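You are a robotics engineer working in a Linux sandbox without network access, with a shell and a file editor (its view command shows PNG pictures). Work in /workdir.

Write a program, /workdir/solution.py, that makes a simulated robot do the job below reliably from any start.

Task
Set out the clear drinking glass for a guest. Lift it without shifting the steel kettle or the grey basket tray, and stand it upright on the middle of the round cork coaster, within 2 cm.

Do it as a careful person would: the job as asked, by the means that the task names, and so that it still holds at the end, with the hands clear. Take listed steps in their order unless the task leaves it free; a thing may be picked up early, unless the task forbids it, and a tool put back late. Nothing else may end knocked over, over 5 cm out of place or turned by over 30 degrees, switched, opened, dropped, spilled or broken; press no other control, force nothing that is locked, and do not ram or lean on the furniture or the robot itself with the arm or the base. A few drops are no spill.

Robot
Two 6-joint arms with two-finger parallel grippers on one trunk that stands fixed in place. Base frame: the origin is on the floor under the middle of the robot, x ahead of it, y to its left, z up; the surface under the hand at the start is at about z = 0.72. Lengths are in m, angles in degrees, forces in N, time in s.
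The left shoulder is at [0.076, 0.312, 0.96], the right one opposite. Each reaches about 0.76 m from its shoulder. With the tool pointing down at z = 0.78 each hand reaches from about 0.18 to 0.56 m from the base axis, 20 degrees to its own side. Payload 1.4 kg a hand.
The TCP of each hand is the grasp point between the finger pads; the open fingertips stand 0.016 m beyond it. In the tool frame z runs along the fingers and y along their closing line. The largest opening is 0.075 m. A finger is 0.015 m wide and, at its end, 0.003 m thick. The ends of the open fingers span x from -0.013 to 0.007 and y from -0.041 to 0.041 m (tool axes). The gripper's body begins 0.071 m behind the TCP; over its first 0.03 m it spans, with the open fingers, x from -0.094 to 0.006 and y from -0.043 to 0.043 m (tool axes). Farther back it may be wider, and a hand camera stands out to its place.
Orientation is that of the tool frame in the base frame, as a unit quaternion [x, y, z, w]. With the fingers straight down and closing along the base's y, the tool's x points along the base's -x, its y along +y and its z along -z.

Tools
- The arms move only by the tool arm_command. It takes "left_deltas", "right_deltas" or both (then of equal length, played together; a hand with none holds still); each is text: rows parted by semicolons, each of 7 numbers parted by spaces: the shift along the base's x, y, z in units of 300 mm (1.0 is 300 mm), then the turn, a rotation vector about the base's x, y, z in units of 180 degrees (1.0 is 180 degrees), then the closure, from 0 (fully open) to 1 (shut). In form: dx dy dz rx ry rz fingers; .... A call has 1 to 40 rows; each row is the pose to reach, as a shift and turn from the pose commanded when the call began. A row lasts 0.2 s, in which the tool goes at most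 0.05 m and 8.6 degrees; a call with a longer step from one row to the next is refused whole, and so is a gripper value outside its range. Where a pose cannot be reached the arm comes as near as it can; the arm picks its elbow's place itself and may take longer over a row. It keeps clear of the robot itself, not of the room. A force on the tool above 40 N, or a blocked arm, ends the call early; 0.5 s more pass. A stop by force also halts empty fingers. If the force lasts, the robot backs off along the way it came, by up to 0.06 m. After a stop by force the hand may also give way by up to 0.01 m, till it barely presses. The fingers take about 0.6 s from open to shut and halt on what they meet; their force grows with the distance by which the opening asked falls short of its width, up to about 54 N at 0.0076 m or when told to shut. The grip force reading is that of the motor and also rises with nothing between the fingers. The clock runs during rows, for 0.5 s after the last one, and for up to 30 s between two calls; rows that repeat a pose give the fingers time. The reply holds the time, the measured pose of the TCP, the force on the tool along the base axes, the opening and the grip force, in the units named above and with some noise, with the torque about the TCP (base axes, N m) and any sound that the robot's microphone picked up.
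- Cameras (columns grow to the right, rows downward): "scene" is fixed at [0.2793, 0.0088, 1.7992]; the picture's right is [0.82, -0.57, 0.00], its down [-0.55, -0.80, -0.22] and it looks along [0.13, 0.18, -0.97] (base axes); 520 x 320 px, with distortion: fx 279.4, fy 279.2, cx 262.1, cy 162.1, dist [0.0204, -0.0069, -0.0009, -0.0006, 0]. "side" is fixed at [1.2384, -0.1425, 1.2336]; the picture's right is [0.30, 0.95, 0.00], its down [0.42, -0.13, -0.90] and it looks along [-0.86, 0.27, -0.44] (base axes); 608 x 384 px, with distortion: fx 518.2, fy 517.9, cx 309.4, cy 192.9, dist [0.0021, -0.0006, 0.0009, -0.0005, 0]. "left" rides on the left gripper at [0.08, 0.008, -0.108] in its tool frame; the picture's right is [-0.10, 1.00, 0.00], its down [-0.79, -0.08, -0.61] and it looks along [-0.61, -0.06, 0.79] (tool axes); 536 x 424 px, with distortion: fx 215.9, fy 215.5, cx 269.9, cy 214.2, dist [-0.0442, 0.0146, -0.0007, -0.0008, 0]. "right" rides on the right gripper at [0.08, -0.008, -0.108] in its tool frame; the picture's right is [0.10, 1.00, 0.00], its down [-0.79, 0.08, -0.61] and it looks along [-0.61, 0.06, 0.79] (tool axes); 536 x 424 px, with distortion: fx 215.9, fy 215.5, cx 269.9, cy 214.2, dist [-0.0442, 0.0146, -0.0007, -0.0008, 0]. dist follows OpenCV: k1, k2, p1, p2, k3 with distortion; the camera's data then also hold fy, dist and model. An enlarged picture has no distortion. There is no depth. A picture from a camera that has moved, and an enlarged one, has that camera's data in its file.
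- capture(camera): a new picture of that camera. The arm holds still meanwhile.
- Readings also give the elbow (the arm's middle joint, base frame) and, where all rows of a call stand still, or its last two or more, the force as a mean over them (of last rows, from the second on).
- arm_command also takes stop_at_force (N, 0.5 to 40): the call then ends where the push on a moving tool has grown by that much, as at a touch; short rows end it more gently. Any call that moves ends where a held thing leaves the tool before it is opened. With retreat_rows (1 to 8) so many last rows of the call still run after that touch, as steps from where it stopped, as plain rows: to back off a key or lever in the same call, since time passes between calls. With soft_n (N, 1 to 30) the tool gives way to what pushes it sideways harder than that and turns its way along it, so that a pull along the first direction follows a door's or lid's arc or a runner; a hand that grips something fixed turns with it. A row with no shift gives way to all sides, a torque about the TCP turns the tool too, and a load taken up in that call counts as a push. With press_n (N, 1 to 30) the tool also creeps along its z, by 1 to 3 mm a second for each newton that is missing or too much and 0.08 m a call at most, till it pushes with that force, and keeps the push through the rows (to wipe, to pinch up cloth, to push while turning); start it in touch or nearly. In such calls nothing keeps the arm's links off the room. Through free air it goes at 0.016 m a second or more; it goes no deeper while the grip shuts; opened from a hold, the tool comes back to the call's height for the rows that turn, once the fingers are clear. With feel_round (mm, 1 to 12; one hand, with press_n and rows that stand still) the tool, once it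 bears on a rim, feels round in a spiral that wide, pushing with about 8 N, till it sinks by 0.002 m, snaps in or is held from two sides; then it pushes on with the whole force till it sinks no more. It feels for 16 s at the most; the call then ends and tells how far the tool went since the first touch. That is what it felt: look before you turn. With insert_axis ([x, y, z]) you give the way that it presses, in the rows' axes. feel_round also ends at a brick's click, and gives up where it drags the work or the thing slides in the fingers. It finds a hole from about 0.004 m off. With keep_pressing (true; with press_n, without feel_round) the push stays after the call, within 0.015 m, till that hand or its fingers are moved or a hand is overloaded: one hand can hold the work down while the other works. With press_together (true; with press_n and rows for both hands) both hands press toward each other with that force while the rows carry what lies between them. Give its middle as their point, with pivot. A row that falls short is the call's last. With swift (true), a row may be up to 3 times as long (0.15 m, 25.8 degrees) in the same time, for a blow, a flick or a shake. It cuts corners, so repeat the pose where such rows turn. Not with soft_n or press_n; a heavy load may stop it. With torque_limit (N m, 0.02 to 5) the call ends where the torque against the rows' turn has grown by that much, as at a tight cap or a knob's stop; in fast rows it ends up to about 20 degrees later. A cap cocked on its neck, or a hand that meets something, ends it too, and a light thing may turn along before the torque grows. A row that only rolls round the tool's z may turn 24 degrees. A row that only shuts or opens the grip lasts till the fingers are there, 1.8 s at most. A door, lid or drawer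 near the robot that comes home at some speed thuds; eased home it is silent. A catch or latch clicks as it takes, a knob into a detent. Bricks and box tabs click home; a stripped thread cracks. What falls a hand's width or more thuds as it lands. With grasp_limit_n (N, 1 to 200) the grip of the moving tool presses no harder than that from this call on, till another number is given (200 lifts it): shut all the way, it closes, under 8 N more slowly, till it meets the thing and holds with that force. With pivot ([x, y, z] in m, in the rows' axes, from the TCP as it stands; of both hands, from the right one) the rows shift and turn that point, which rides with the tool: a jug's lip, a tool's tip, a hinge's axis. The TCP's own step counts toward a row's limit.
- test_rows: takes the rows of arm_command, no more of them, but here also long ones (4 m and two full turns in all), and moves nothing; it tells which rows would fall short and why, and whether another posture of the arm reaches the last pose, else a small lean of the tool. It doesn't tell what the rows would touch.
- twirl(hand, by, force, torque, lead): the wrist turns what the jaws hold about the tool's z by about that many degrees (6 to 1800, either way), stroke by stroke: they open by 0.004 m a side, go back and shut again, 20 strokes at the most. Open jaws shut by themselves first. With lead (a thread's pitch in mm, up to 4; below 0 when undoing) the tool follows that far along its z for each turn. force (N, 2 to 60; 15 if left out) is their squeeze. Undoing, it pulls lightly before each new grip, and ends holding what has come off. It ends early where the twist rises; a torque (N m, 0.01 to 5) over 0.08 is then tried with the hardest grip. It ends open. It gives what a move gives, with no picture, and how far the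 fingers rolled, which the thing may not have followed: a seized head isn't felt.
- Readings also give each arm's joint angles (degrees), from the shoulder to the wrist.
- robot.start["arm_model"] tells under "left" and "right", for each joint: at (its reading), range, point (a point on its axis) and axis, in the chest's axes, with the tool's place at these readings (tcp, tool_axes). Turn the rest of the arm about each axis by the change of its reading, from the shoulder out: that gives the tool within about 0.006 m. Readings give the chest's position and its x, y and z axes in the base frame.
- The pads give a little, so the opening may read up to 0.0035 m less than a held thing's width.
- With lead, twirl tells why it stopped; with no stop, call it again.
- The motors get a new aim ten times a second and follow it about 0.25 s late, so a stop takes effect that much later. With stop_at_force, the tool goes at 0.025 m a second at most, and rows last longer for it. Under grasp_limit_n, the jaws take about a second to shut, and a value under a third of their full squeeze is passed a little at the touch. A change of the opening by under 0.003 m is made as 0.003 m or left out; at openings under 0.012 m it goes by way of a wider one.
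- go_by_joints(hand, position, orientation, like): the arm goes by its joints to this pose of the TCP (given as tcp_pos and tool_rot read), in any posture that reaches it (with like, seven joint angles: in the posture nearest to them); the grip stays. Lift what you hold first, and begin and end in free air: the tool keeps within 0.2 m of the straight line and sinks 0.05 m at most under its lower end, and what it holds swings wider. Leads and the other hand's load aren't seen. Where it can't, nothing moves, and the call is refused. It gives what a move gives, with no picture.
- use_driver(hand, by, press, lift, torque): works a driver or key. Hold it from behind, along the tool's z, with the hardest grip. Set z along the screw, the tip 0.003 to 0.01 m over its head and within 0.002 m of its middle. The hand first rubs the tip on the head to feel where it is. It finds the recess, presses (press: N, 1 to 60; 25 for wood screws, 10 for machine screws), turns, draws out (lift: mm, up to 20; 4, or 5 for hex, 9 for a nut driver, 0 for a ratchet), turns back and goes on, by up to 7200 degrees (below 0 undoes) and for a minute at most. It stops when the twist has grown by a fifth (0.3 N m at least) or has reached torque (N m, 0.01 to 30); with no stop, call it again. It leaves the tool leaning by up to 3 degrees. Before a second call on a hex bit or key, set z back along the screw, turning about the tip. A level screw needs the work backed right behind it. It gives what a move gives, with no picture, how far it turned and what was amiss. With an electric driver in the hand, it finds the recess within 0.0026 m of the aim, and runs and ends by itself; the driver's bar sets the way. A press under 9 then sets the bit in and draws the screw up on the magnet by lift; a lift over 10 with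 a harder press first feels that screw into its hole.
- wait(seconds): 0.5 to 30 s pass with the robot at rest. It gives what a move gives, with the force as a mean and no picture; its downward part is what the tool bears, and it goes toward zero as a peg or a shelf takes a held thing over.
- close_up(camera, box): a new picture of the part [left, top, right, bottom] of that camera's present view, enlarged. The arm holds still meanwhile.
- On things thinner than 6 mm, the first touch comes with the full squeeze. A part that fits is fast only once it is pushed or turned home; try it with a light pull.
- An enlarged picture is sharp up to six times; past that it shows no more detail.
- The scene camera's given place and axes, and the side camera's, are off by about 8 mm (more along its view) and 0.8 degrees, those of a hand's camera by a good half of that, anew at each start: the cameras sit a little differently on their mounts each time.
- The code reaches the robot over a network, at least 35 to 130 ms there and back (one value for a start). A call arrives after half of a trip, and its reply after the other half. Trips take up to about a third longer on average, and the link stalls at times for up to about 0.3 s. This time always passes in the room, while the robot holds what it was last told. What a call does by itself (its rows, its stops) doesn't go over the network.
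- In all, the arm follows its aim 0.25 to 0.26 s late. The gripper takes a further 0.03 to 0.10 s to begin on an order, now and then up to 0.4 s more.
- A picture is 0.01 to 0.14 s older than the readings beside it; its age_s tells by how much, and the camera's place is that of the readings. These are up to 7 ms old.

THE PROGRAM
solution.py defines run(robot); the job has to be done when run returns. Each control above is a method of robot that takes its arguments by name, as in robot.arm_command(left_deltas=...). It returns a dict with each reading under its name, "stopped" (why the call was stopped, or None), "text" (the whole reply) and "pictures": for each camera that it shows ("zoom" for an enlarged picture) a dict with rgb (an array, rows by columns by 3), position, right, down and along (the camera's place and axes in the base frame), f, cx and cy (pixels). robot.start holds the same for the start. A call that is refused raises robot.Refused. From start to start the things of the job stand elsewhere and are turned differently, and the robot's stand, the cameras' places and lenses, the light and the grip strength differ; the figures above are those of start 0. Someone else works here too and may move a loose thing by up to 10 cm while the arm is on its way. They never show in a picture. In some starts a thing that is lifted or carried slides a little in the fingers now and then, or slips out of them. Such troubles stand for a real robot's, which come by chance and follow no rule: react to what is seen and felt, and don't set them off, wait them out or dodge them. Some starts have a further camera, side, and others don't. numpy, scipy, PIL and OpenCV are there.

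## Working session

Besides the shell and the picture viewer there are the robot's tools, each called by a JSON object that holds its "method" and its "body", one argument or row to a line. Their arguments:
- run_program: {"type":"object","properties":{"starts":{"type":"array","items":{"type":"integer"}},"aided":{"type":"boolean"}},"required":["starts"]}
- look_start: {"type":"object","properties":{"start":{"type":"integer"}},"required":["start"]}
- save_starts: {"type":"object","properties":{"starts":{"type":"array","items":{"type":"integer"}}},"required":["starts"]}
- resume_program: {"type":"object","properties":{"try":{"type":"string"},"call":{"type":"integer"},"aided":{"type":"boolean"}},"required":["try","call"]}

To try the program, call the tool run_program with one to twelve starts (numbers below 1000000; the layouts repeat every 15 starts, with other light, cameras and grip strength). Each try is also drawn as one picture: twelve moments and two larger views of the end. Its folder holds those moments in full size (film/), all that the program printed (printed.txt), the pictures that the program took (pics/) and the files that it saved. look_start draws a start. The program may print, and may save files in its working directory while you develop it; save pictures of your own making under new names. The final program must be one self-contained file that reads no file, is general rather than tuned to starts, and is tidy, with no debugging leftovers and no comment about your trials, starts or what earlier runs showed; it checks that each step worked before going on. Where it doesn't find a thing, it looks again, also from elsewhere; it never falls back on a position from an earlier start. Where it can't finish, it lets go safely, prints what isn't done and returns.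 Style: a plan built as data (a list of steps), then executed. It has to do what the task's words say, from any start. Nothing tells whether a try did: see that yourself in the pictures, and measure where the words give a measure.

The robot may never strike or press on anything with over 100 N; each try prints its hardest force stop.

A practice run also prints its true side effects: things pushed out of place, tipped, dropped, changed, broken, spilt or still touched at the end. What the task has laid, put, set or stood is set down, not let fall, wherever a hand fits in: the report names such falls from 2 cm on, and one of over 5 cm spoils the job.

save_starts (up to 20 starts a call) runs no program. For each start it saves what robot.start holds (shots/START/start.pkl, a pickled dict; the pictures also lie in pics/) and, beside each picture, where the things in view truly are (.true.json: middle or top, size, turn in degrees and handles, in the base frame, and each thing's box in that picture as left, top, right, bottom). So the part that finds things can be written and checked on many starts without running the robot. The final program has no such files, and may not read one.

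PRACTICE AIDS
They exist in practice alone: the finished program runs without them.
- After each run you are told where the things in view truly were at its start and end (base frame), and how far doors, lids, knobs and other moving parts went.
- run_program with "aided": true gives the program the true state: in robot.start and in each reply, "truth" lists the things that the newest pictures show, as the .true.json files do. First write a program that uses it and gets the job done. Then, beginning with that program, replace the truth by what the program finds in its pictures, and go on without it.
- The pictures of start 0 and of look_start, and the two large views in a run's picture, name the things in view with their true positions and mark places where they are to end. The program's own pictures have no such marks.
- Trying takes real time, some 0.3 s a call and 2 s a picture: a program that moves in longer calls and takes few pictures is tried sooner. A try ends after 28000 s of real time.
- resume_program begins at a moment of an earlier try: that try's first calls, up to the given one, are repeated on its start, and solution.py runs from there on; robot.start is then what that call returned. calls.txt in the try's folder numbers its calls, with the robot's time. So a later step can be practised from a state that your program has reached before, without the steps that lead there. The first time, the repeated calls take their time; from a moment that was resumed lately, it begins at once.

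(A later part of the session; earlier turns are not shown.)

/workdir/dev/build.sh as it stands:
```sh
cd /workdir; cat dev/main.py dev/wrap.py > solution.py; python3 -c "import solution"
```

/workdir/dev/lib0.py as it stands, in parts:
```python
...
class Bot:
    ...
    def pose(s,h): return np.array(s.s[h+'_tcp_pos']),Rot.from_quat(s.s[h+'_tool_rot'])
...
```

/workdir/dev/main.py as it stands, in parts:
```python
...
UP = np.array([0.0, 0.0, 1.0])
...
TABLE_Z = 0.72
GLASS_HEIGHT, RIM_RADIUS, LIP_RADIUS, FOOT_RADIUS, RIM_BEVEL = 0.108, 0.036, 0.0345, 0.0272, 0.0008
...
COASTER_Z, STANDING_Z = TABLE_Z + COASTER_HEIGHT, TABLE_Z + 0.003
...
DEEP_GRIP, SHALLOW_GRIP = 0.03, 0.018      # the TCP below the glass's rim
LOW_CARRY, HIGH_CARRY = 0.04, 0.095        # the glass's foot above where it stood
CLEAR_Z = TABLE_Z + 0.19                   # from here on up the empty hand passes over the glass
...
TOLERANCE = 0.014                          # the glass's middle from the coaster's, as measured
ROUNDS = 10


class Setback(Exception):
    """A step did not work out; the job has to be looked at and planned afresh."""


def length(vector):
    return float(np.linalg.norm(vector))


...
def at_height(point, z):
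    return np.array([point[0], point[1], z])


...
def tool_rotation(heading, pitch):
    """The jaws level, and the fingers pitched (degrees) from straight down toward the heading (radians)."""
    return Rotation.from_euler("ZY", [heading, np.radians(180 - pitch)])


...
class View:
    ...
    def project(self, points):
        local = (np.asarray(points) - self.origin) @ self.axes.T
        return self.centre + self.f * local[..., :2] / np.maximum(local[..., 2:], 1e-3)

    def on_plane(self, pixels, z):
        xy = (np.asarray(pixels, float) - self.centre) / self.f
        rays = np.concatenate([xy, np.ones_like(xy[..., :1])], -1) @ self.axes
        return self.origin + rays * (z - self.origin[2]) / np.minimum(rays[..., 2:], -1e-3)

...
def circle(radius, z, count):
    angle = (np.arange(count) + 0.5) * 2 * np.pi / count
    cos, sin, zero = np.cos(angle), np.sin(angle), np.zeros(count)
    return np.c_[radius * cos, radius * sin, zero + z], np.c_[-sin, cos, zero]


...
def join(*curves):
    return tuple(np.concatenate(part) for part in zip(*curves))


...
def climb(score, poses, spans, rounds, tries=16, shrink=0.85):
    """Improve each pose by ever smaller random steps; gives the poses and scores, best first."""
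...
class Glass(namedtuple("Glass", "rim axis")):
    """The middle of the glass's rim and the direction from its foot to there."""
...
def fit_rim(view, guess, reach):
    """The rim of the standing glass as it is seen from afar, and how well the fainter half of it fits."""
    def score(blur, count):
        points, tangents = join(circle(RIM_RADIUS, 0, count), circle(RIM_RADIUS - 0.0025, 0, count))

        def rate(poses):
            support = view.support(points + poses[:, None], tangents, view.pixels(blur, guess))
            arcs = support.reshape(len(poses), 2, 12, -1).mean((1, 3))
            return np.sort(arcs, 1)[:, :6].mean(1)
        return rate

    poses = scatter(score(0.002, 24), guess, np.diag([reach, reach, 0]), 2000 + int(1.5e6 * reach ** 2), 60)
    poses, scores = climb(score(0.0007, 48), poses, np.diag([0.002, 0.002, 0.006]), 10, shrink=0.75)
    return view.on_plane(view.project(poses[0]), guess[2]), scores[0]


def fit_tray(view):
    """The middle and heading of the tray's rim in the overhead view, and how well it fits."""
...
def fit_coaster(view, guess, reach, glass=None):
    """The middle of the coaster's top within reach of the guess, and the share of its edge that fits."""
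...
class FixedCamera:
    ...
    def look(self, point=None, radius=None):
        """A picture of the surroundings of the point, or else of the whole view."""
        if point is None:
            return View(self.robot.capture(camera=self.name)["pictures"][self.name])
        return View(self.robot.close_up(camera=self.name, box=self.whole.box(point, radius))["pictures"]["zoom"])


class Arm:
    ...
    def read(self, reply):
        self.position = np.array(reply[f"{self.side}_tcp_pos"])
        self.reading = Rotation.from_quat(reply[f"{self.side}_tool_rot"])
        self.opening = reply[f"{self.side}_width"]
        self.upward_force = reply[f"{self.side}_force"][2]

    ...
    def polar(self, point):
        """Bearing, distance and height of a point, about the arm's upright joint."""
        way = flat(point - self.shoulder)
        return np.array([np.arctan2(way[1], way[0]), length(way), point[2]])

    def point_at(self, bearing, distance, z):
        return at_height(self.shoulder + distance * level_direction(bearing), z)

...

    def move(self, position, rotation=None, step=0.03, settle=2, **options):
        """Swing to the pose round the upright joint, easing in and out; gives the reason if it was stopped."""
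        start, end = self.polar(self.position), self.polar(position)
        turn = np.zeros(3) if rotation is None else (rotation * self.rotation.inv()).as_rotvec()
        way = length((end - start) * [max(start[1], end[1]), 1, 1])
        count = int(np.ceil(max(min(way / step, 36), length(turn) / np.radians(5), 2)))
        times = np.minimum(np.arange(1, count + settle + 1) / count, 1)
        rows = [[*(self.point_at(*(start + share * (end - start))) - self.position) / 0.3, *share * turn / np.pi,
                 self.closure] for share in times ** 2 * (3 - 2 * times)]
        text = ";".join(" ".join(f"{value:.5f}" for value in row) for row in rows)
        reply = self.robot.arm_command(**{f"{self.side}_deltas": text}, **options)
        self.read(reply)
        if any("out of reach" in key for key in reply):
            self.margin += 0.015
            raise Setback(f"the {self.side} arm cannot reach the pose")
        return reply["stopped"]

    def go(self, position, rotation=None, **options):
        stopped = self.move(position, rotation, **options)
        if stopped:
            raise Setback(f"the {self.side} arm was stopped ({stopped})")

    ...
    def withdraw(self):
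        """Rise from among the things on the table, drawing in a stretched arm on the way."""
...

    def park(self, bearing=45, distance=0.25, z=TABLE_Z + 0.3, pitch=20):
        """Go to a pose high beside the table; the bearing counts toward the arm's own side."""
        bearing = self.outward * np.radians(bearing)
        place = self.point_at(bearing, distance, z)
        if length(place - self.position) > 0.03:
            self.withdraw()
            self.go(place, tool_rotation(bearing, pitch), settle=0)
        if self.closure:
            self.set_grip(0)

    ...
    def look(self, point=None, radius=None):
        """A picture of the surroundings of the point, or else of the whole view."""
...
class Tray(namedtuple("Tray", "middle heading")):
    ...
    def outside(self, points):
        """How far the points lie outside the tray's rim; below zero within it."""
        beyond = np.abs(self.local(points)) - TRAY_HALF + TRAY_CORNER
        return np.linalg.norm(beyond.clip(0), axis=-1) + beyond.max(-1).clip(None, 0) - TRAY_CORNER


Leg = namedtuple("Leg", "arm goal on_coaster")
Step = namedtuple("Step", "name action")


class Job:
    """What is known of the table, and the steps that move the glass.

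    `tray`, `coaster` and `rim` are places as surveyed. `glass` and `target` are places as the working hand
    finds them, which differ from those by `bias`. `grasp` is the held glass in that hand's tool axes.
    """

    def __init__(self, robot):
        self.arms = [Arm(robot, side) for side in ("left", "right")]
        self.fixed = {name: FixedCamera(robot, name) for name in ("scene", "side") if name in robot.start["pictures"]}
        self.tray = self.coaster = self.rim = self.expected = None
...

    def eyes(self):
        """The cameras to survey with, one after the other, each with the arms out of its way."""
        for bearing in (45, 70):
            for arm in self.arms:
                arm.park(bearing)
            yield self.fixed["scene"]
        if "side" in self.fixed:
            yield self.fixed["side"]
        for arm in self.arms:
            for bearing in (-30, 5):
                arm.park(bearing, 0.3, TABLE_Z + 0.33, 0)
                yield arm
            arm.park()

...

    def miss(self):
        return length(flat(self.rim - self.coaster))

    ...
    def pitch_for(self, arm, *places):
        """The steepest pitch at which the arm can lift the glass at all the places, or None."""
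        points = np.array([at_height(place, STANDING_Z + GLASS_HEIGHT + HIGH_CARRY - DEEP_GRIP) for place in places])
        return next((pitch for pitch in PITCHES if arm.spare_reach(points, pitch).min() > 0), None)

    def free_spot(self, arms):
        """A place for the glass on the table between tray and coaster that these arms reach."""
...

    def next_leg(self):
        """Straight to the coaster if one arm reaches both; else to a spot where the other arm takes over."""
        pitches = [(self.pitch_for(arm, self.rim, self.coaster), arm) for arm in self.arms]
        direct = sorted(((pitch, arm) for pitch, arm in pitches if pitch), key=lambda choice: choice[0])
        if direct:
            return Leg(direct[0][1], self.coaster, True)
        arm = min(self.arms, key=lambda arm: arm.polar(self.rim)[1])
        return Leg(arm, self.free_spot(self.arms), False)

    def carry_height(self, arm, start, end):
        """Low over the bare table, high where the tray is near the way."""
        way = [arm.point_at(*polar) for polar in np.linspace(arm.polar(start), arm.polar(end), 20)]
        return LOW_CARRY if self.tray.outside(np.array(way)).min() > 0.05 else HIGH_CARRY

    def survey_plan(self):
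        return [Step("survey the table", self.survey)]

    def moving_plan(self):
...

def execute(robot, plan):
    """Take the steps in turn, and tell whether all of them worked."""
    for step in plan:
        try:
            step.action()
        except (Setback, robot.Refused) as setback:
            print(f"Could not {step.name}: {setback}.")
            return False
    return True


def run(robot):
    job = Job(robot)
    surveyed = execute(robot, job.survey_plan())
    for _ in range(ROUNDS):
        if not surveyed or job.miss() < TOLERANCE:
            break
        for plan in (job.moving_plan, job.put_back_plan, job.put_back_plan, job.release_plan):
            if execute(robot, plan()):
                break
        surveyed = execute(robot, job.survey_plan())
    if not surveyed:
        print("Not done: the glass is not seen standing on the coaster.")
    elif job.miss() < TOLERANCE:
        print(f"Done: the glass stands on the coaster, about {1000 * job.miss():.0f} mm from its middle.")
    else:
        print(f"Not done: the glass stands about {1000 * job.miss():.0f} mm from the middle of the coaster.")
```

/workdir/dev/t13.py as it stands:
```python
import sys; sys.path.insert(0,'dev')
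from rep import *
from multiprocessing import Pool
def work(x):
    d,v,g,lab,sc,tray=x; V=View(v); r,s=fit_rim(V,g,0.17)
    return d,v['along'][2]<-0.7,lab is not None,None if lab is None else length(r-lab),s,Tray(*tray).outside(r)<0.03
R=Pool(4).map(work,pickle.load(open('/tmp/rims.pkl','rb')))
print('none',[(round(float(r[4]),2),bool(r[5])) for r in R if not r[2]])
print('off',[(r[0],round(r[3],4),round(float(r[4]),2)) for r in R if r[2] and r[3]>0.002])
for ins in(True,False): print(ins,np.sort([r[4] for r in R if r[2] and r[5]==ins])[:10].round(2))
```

```bash
cd /workdir; python3 - <<'E'
s=open('dev/main.py').read()
def rep(a,b):
    global s
    assert s.count(a)==1,a
    s=s.replace(a,b)
rep('''    def score(blur, count):
        points, tangents = join(circle(RIM_RADIUS, 0, count), circle(RIM_RADIUS - 0.0025, 0, count))
''','''    def score(blur, count, faintest=6):
        points, tangents = join(circle(RIM_RADIUS, 0, count), circle(RIM_RADIUS - 0.0025, 0, count))
''')
rep('np.sort(arcs, 1)[:, :6]','np.sort(arcs, 1)[:, :faintest]')
rep('''    poses, scores = climb(score(0.0007, 48), poses, np.diag([0.002, 0.002, 0.006]), 10, shrink=0.75)
''','''    spans = np.diag([0.002, 0.002, 0.006])
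    poses, scores = climb(score(0.0007, 48), poses, spans, 10, shrink=0.75)
    poses, _ = climb(score(0.0007, 48, 12), poses[:1], spans, 10, 48, 0.75)
''')
rep('LOW_CARRY, HIGH_CARRY = 0.04, 0.095 ','LOW_CARRY, HIGH_CARRY = 0.04, 0.11  ')
rep('''            self.margin += 0.015
''','''            self.margin = 0.04
''')
a=s.index('    def eyes(self):'); b=s.index('    def miss(self):')
s=s[:a]+'''    def lookouts(self):
        """The cameras to survey with, one after the other, each with the poses that the arms take for it."""
        aside, far_aside = ([(arm, pose) for arm in self.arms] for pose in (ASIDE, FAR_ASIDE))
        lookouts = [(self.fixed["scene"], aside), (self.fixed["scene"], far_aside)]
        if "side" in self.fixed:
            lookouts.append((self.fixed["side"], far_aside))
        for arm, other in (self.arms, self.arms[::-1]):
            lookouts += [(arm, [(other, ASIDE), (arm, pose)]) for pose in OVERLOOKING]
        return lookouts

    def find_rim(self, eye):
        """Look where the glass should be, then round the tray and the coaster; the tray's clutter asks a better fit."""
        places = [place for place in (self.expected, self.tray.middle, self.coaster) if place is not None]
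        for place in places:
            guess = at_height(place, STANDING_Z + GLASS_HEIGHT)
            rim, score = fit_rim(eye.look(guess, 0.2), guess, 0.17)
            if score > (0.28 if self.tray.outside(rim) < 0.03 else 0.2):
                return rim
        return None

    def find_missing(self, eye):
        view = eye.look()
        if self.tray is None:
            middle, heading, score = fit_tray(view)
            self.tray = Tray(middle, heading) if score > 0.45 else None
        if self.coaster is None:
            place, score = fit_coaster(view, np.array([0.5, 0, COASTER_Z]), 0.6)
            self.coaster = view.on_plane(view.project(place), COASTER_Z) if score > 0.25 else None
        if self.rim is None and self.tray is not None:
            self.rim = self.find_rim(eye)

    def measure_miss(self, eye):
        """Take glass and coaster from one enlarged picture, so that the camera's errors cancel."""
        view = eye.look(self.coaster + 0.04 * UP, 0.12)
        self.rim, _ = fit_rim(view, self.rim, 0.015)
        place, _ = fit_coaster(view, self.coaster, 0.03, Glass(self.rim, UP))
        self.coaster = view.on_plane(view.project(place), COASTER_Z)

    def survey(self):
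        """Find the tray, the coaster and the glass afresh."""
        self.tray = self.coaster = self.rim = None
        for eye, poses in self.lookouts():
            if not execute([Step("move an arm for a look", partial(arm.park, pose)) for arm, pose in poses]):
                continue
            self.find_missing(eye)
            if self.rim is not None and self.coaster is not None:
                self.expected = self.rim
                if self.miss() < 0.1:
                    self.measure_miss(eye)
                return
        missing = "tray" if self.tray is None else "coaster" if self.coaster is None else "glass standing upright"
        raise Setback(f"no camera finds the {missing}")

'''+s[b:]
rep('''    def park(self, bearing=45, distance=0.25, z=TABLE_Z + 0.3, pitch=20):
        """Go to a pose high beside the table; the bearing counts toward the arm's own side."""
        bearing = self.outward * np.radians(bearing)
        place = self.point_at(bearing, distance, z)
        if length(place - self.position) > 0.03:
            self.withdraw()
            self.go(place, tool_rotation(bearing, pitch), settle=0)
''','''    def park(self, pose):
        """Go to one of the poses high above the table, with the hand open."""
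        bearing = self.outward * np.radians(pose.bearing)
        place = self.point_at(bearing, pose.distance, TABLE_Z + 0.3)
        if length(place - self.position) > 0.03:
            self.withdraw()
            self.go(place, tool_rotation(bearing, 20), settle=0 if pose.bearing > 30 else 2)
''')
rep('''ROUNDS = 10
''','''ROUNDS = 10

# Poses high above the table: degrees toward the arm's own side, and metres from its upright joint.
Perch = namedtuple("Perch", "bearing distance")
ASIDE, FAR_ASIDE, OVERLOOKING = Perch(45, 0.25), Perch(70, 0.25), (Perch(-30, 0.33), Perch(0, 0.33))
''')
a=s.index('    def next_leg(self):'); b=s.index('    def carry_height(')
s=s[:a]+'''    def nearest_arm(self, place):
        return min(self.arms, key=lambda arm: arm.polar(place)[1])

    def next_leg(self):
        """Straight to the coaster if one arm can do it; else to a spot where the other arm takes over."""
        pitches = [(self.pitch_for(arm, self.rim, self.coaster), arm) for arm in self.arms]
        direct = sorted(((pitch, arm) for pitch, arm in pitches if pitch), key=lambda choice: choice[0])
        if direct:
            return Leg(direct[0][1], self.coaster, True)
        last = self.nearest_arm(self.coaster)
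        if last is self.nearest_arm(self.rim) or self.pitch_for(last, self.rim):
            return Leg(last, self.coaster, True)
        return Leg(self.nearest_arm(self.rim), self.free_spot(self.arms), False)

'''+s[b:]
rep('''    def survey_plan(self):
        return [Step("survey the table", self.survey)]
''','''    def parking_plan(self):
        return [Step("move an arm aside", partial(arm.park, ASIDE)) for arm in self.arms]

    def survey_plan(self):
        return [Step("survey the table", self.survey)] + self.parking_plan()
''')
rep('''Step = namedtuple("Step", "name action")
''','''Step = namedtuple("Step", "name action")


def execute(plan):
    """Take the steps in turn, and tell whether all of them worked."""
    for step in plan:
        try:
            step.action()
        except Setback as setback:
            print(f"Could not {step.name}: {setback}.")
            return False
    return True
''')
a=s.index('def execute(robot, plan):')
s=s[:a]+'''def run(robot):
    job = Job(robot)
    surveyed = execute(job.survey_plan()) or execute(job.survey_plan())
    for _ in range(ROUNDS):
        if not surveyed or job.miss() < TOLERANCE:
            break
        for plan in (job.moving_plan, job.put_back_plan, job.put_back_plan, job.release_plan):
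            if execute(plan()):
                break
        surveyed = execute(job.survey_plan()) or execute(job.survey_plan())
    if not surveyed:
        execute(job.parking_plan())
        print("Not done: the glass is not seen standing on the coaster.")
    elif job.miss() < TOLERANCE:
        print(f"Done: the glass stands on the coaster, about {1000 * job.miss():.0f} mm from its middle.")
    else:
        print(f"Not done: the glass stands about {1000 * job.miss():.0f} mm from the middle of the coaster.")
'''
rep('''        reply = self.robot.arm_command(**{f"{self.side}_deltas": text}, **options)
''','''        try:
            reply = self.robot.arm_command(**{f"{self.side}_deltas": text})
        except self.robot.Refused as refusal:
            raise Setback(f"a move of the {self.side} arm was refused ({refusal})") from None
''')
rep('settle=2, **options):','settle=2):')
open('dev/main.py','w').write(s)
E
cat >> dev/wrap.py <<'E'
import os as _os
_SKIP=0
if _SKIP:
    _lo=Job.lookouts
    def _skip(s):
        L=_lo(s); return [l for l in L if (isinstance(l[0],Arm) if _SKIP==2 else l[0] is not s.fixed['scene'])]
    Job.lookouts=_skip
E
python3 dev/t13.py | cut -c1-400; sed -i 's/^_SKIP=.*/_SKIP=2/' dev/wrap.py; sh dev/build.sh
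```

```text
none [(0.15, True), (0.15, True), (0.14, True), (0.19, True), (0.21, True), (0.22, True), (0.12, True)]
off [('013_start104', 0.0034, 0.42), ('014_start114', 0.0023, 0.42), ('014_start121', 0.0024, 0.3), ('014_start121', 0.0028, 0.35), ('014_start121', 0.003, 0.3), ('014_start121', 0.0029, 0.33)]
True [0.36 0.38 0.38 0.42 0.44 0.45 0.47 0.47 0.47 0.47]
False [0.21 0.23 0.25 0.3  0.3  0.31 0.31 0.32 0.32 0.33]
```

{"method": "run_program", "body": {
  "starts": [137,111,121],
  "aided": true
}}

```text
start 137: the program ran to its end; ended at 203 s after 89 calls; force stops 0; side effects: none; picture: runs/015_start137/film.png
truly, at the start (base frame, m): drinking glass middle [0.589, 0.121, 0.777], turned -35.0 degrees; coaster top [0.486, -0.192, 0.726], turned 16.0 degrees; steel kettle middle [0.743, 0.154, 0.814], turned -28.0 degrees; coaster middle [0.486, -0.192, 0.723], turned 16.0 degrees; left zip lip middle [0.569, 0.017, 0.726], turned -41.0 degrees; kettle lid middle [0.726, 0.163, 0.899], turned to -0.0 degrees (shut 0.0, open 82.0); middle zip lip middle [0.613, -0.022, 0.726], turned -41.0 degrees; grey basket tray middle [0.684, 0.103, 0.754], turned -41.0 degrees; clear zip bag middle [0.655, 0.025, 0.729]; paper napkin middle [0.653, 0.022, 0.725], its own corners [[0.584, 0.028, 0.724], [0.678, -0.043, 0.725], [0.722, 0.016, 0.725], [0.628, 0.087, 0.725]], 100% lying open; paper napkin middle [0.663, 0.025, 0.724], its own corners [[0.595, 0.041, 0.724], [0.678, -0.043, 0.724], [0.731, 0.01, 0.724], [0.647, 0.093, 0.724]], 100% lying open
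truly, at the end (base frame, m): drinking glass middle [0.589, 0.121, 0.777], turned -35.0 degrees; coaster top [0.486, -0.192, 0.726], turned 16.0 degrees; steel kettle middle [0.743, 0.154, 0.814], turned -28.0 degrees
truly, parts that move: kettle lid turns from 0 (shut) to 82 (open) degrees: -0 at the start, -0 to -0 on the way, -0 at the end
Could not approach the glass: the glass does not stand where it was seen.
Could not approach the glass: the glass does not stand where it was seen.
Could not approach the glass: the glass does not stand where it was seen.
Could not approach the glass: the glass does not stand where it was seen.
Could not approach the glass: the glass does not stand where it was seen.
Could not approach the glass: the glass does not stand where it was seen.
Could not approach the glass: the glass does not stand where it was seen.
Could not approach the glass: the glass does not stand where it was seen.
Could not approach the glass: the glass does not stand where it was seen.
Could not approach the glass: the glass does not stand where it was seen.
Not done: the glass stands about 142 mm from the middle of the coaster.

start 111: the program ran to its end; ended at 180 s after 98 calls; force stops 0; side effects: none; picture: runs/015_start111/film.png
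truly, at the start (base frame, m): drinking glass middle [0.552, -0.331, 0.777], turned -80.0 degrees; coaster top [0.282, -0.387, 0.726], turned -1.0 degrees; steel kettle middle [0.684, -0.417, 0.814], turned -73.0 degrees; coaster middle [0.282, -0.387, 0.723], turned -1.0 degrees; left zip lip middle [0.464, -0.39, 0.726], turned -86.0 degrees; middle zip lip middle [0.468, -0.45, 0.726], turned -86.0 degrees; right zip lip middle [0.472, -0.509, 0.726], turned -86.0 degrees; clear zip bag middle [0.531, -0.445, 0.729]; paper napkin middle [0.527, -0.447, 0.725], its own corners [[0.482, -0.393, 0.724], [0.499, -0.51, 0.725], [0.572, -0.5, 0.725], [0.555, -0.383, 0.725]], 100% lying open; paper napkin middle [0.53, -0.443, 0.724], its own corners [[0.487, -0.389, 0.724], [0.499, -0.506, 0.724], [0.573, -0.498, 0.724], [0.56, -0.381, 0.724]], 100% lying open; paper napkin middle [0.536, -0.451, 0.724], its own corners [[0.499, -0.392, 0.724], [0.499, -0.51, 0.724], [0.573, -0.51, 0.724], [0.573, -0.392, 0.724]], 100% lying open; kettle lid middle [0.679, -0.399, 0.899], turned to -0.0 degrees (shut 0.0, open 82.0); grey basket tray middle [0.606, -0.411, 0.754], turned -86.0 degrees; kettle switch middle [0.707, -0.491, 0.905], turned to 0.0 degrees (shut 0.0, open 14.0)
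truly, at the end (base frame, m): drinking glass middle [0.279, -0.387, 0.78], turned -135.0 degrees; coaster top [0.283, -0.388, 0.726], turned 0.0 degrees; steel kettle middle [0.684, -0.417, 0.814], turned -73.0 degrees; coaster middle [0.283, -0.388, 0.723], turned 0.0 degrees; middle zip lip middle [0.468, -0.45, 0.726], turned -86.0 degrees; right zip lip middle [0.472, -0.509, 0.726], turned -86.0 degrees; left zip lip middle [0.464, -0.39, 0.726], turned -86.0 degrees; clear zip bag middle [0.531, -0.445, 0.729]; paper napkin middle [0.527, -0.447, 0.725], its own corners [[0.482, -0.393, 0.724], [0.499, -0.51, 0.725], [0.572, -0.5, 0.725], [0.555, -0.383, 0.725]], 100% lying open; paper napkin middle [0.53, -0.443, 0.724], its own corners [[0.487, -0.389, 0.724], [0.499, -0.506, 0.724], [0.573, -0.498, 0.724], [0.56, -0.381, 0.724]], 100% lying open; paper napkin middle [0.536, -0.451, 0.724], its own corners [[0.499, -0.392, 0.724], [0.499, -0.51, 0.724], [0.573, -0.51, 0.724], [0.573, -0.392, 0.724]], 100% lying open
truly, parts that move: kettle lid turns from 0 (shut) to 82 (open) degrees: -0 at the start, -0 to -0 on the way, -0 at the end; kettle switch turns from 0 (shut) to 14 (open) degrees: 0 at the start, 0 to 0 on the way, 0 at the end
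Could not approach the glass: the glass does not stand where it was seen.
Could not approach the glass: the glass does not stand where it was seen.
Could not approach the glass: the glass does not stand where it was seen.
Could not approach the glass: the glass does not stand where it was seen.
Done: the glass stands on the coaster, about 2 mm from its middle.

start 121: the program ran to its end; ended at 148 s after 120 calls; force stops 1, the hardest at 40 N; side effects: glass tipped; glass was dropped, not set down; picture: runs/015_start121/film.png
truly, at the start (base frame, m): drinking glass middle [0.624, 0.086, 0.777], turned -35.0 degrees; coaster top [0.617, -0.234, 0.726], turned 101.0 degrees; steel kettle middle [0.779, 0.118, 0.814], turned -28.0 degrees; coaster middle [0.617, -0.234, 0.723], turned 101.0 degrees; middle zip lip middle [0.649, -0.058, 0.726], turned -41.0 degrees
truly, at the end (base frame, m): drinking glass middle [0.567, 0.312, 0.031], turned 10.0 degrees; coaster top [0.617, -0.234, 0.726], turned 101.0 degrees; steel kettle middle [0.779, 0.118, 0.814], turned -28.0 degrees
truly, parts that move: kettle lid turns from 0 (shut) to 82 (open) degrees: -0 at the start, -0 to -0 on the way, -0 at the end; kettle switch turns from 0 (shut) to 14 (open) degrees: 0 at the start, 0 to 0 on the way, 0 at the end
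Could not line the glass up: the left arm cannot reach the pose.
Could not survey the table: no camera finds the glass standing upright.
Could not survey the table: no camera finds the glass standing upright.
Not done: the glass is not seen standing on the coaster.
```

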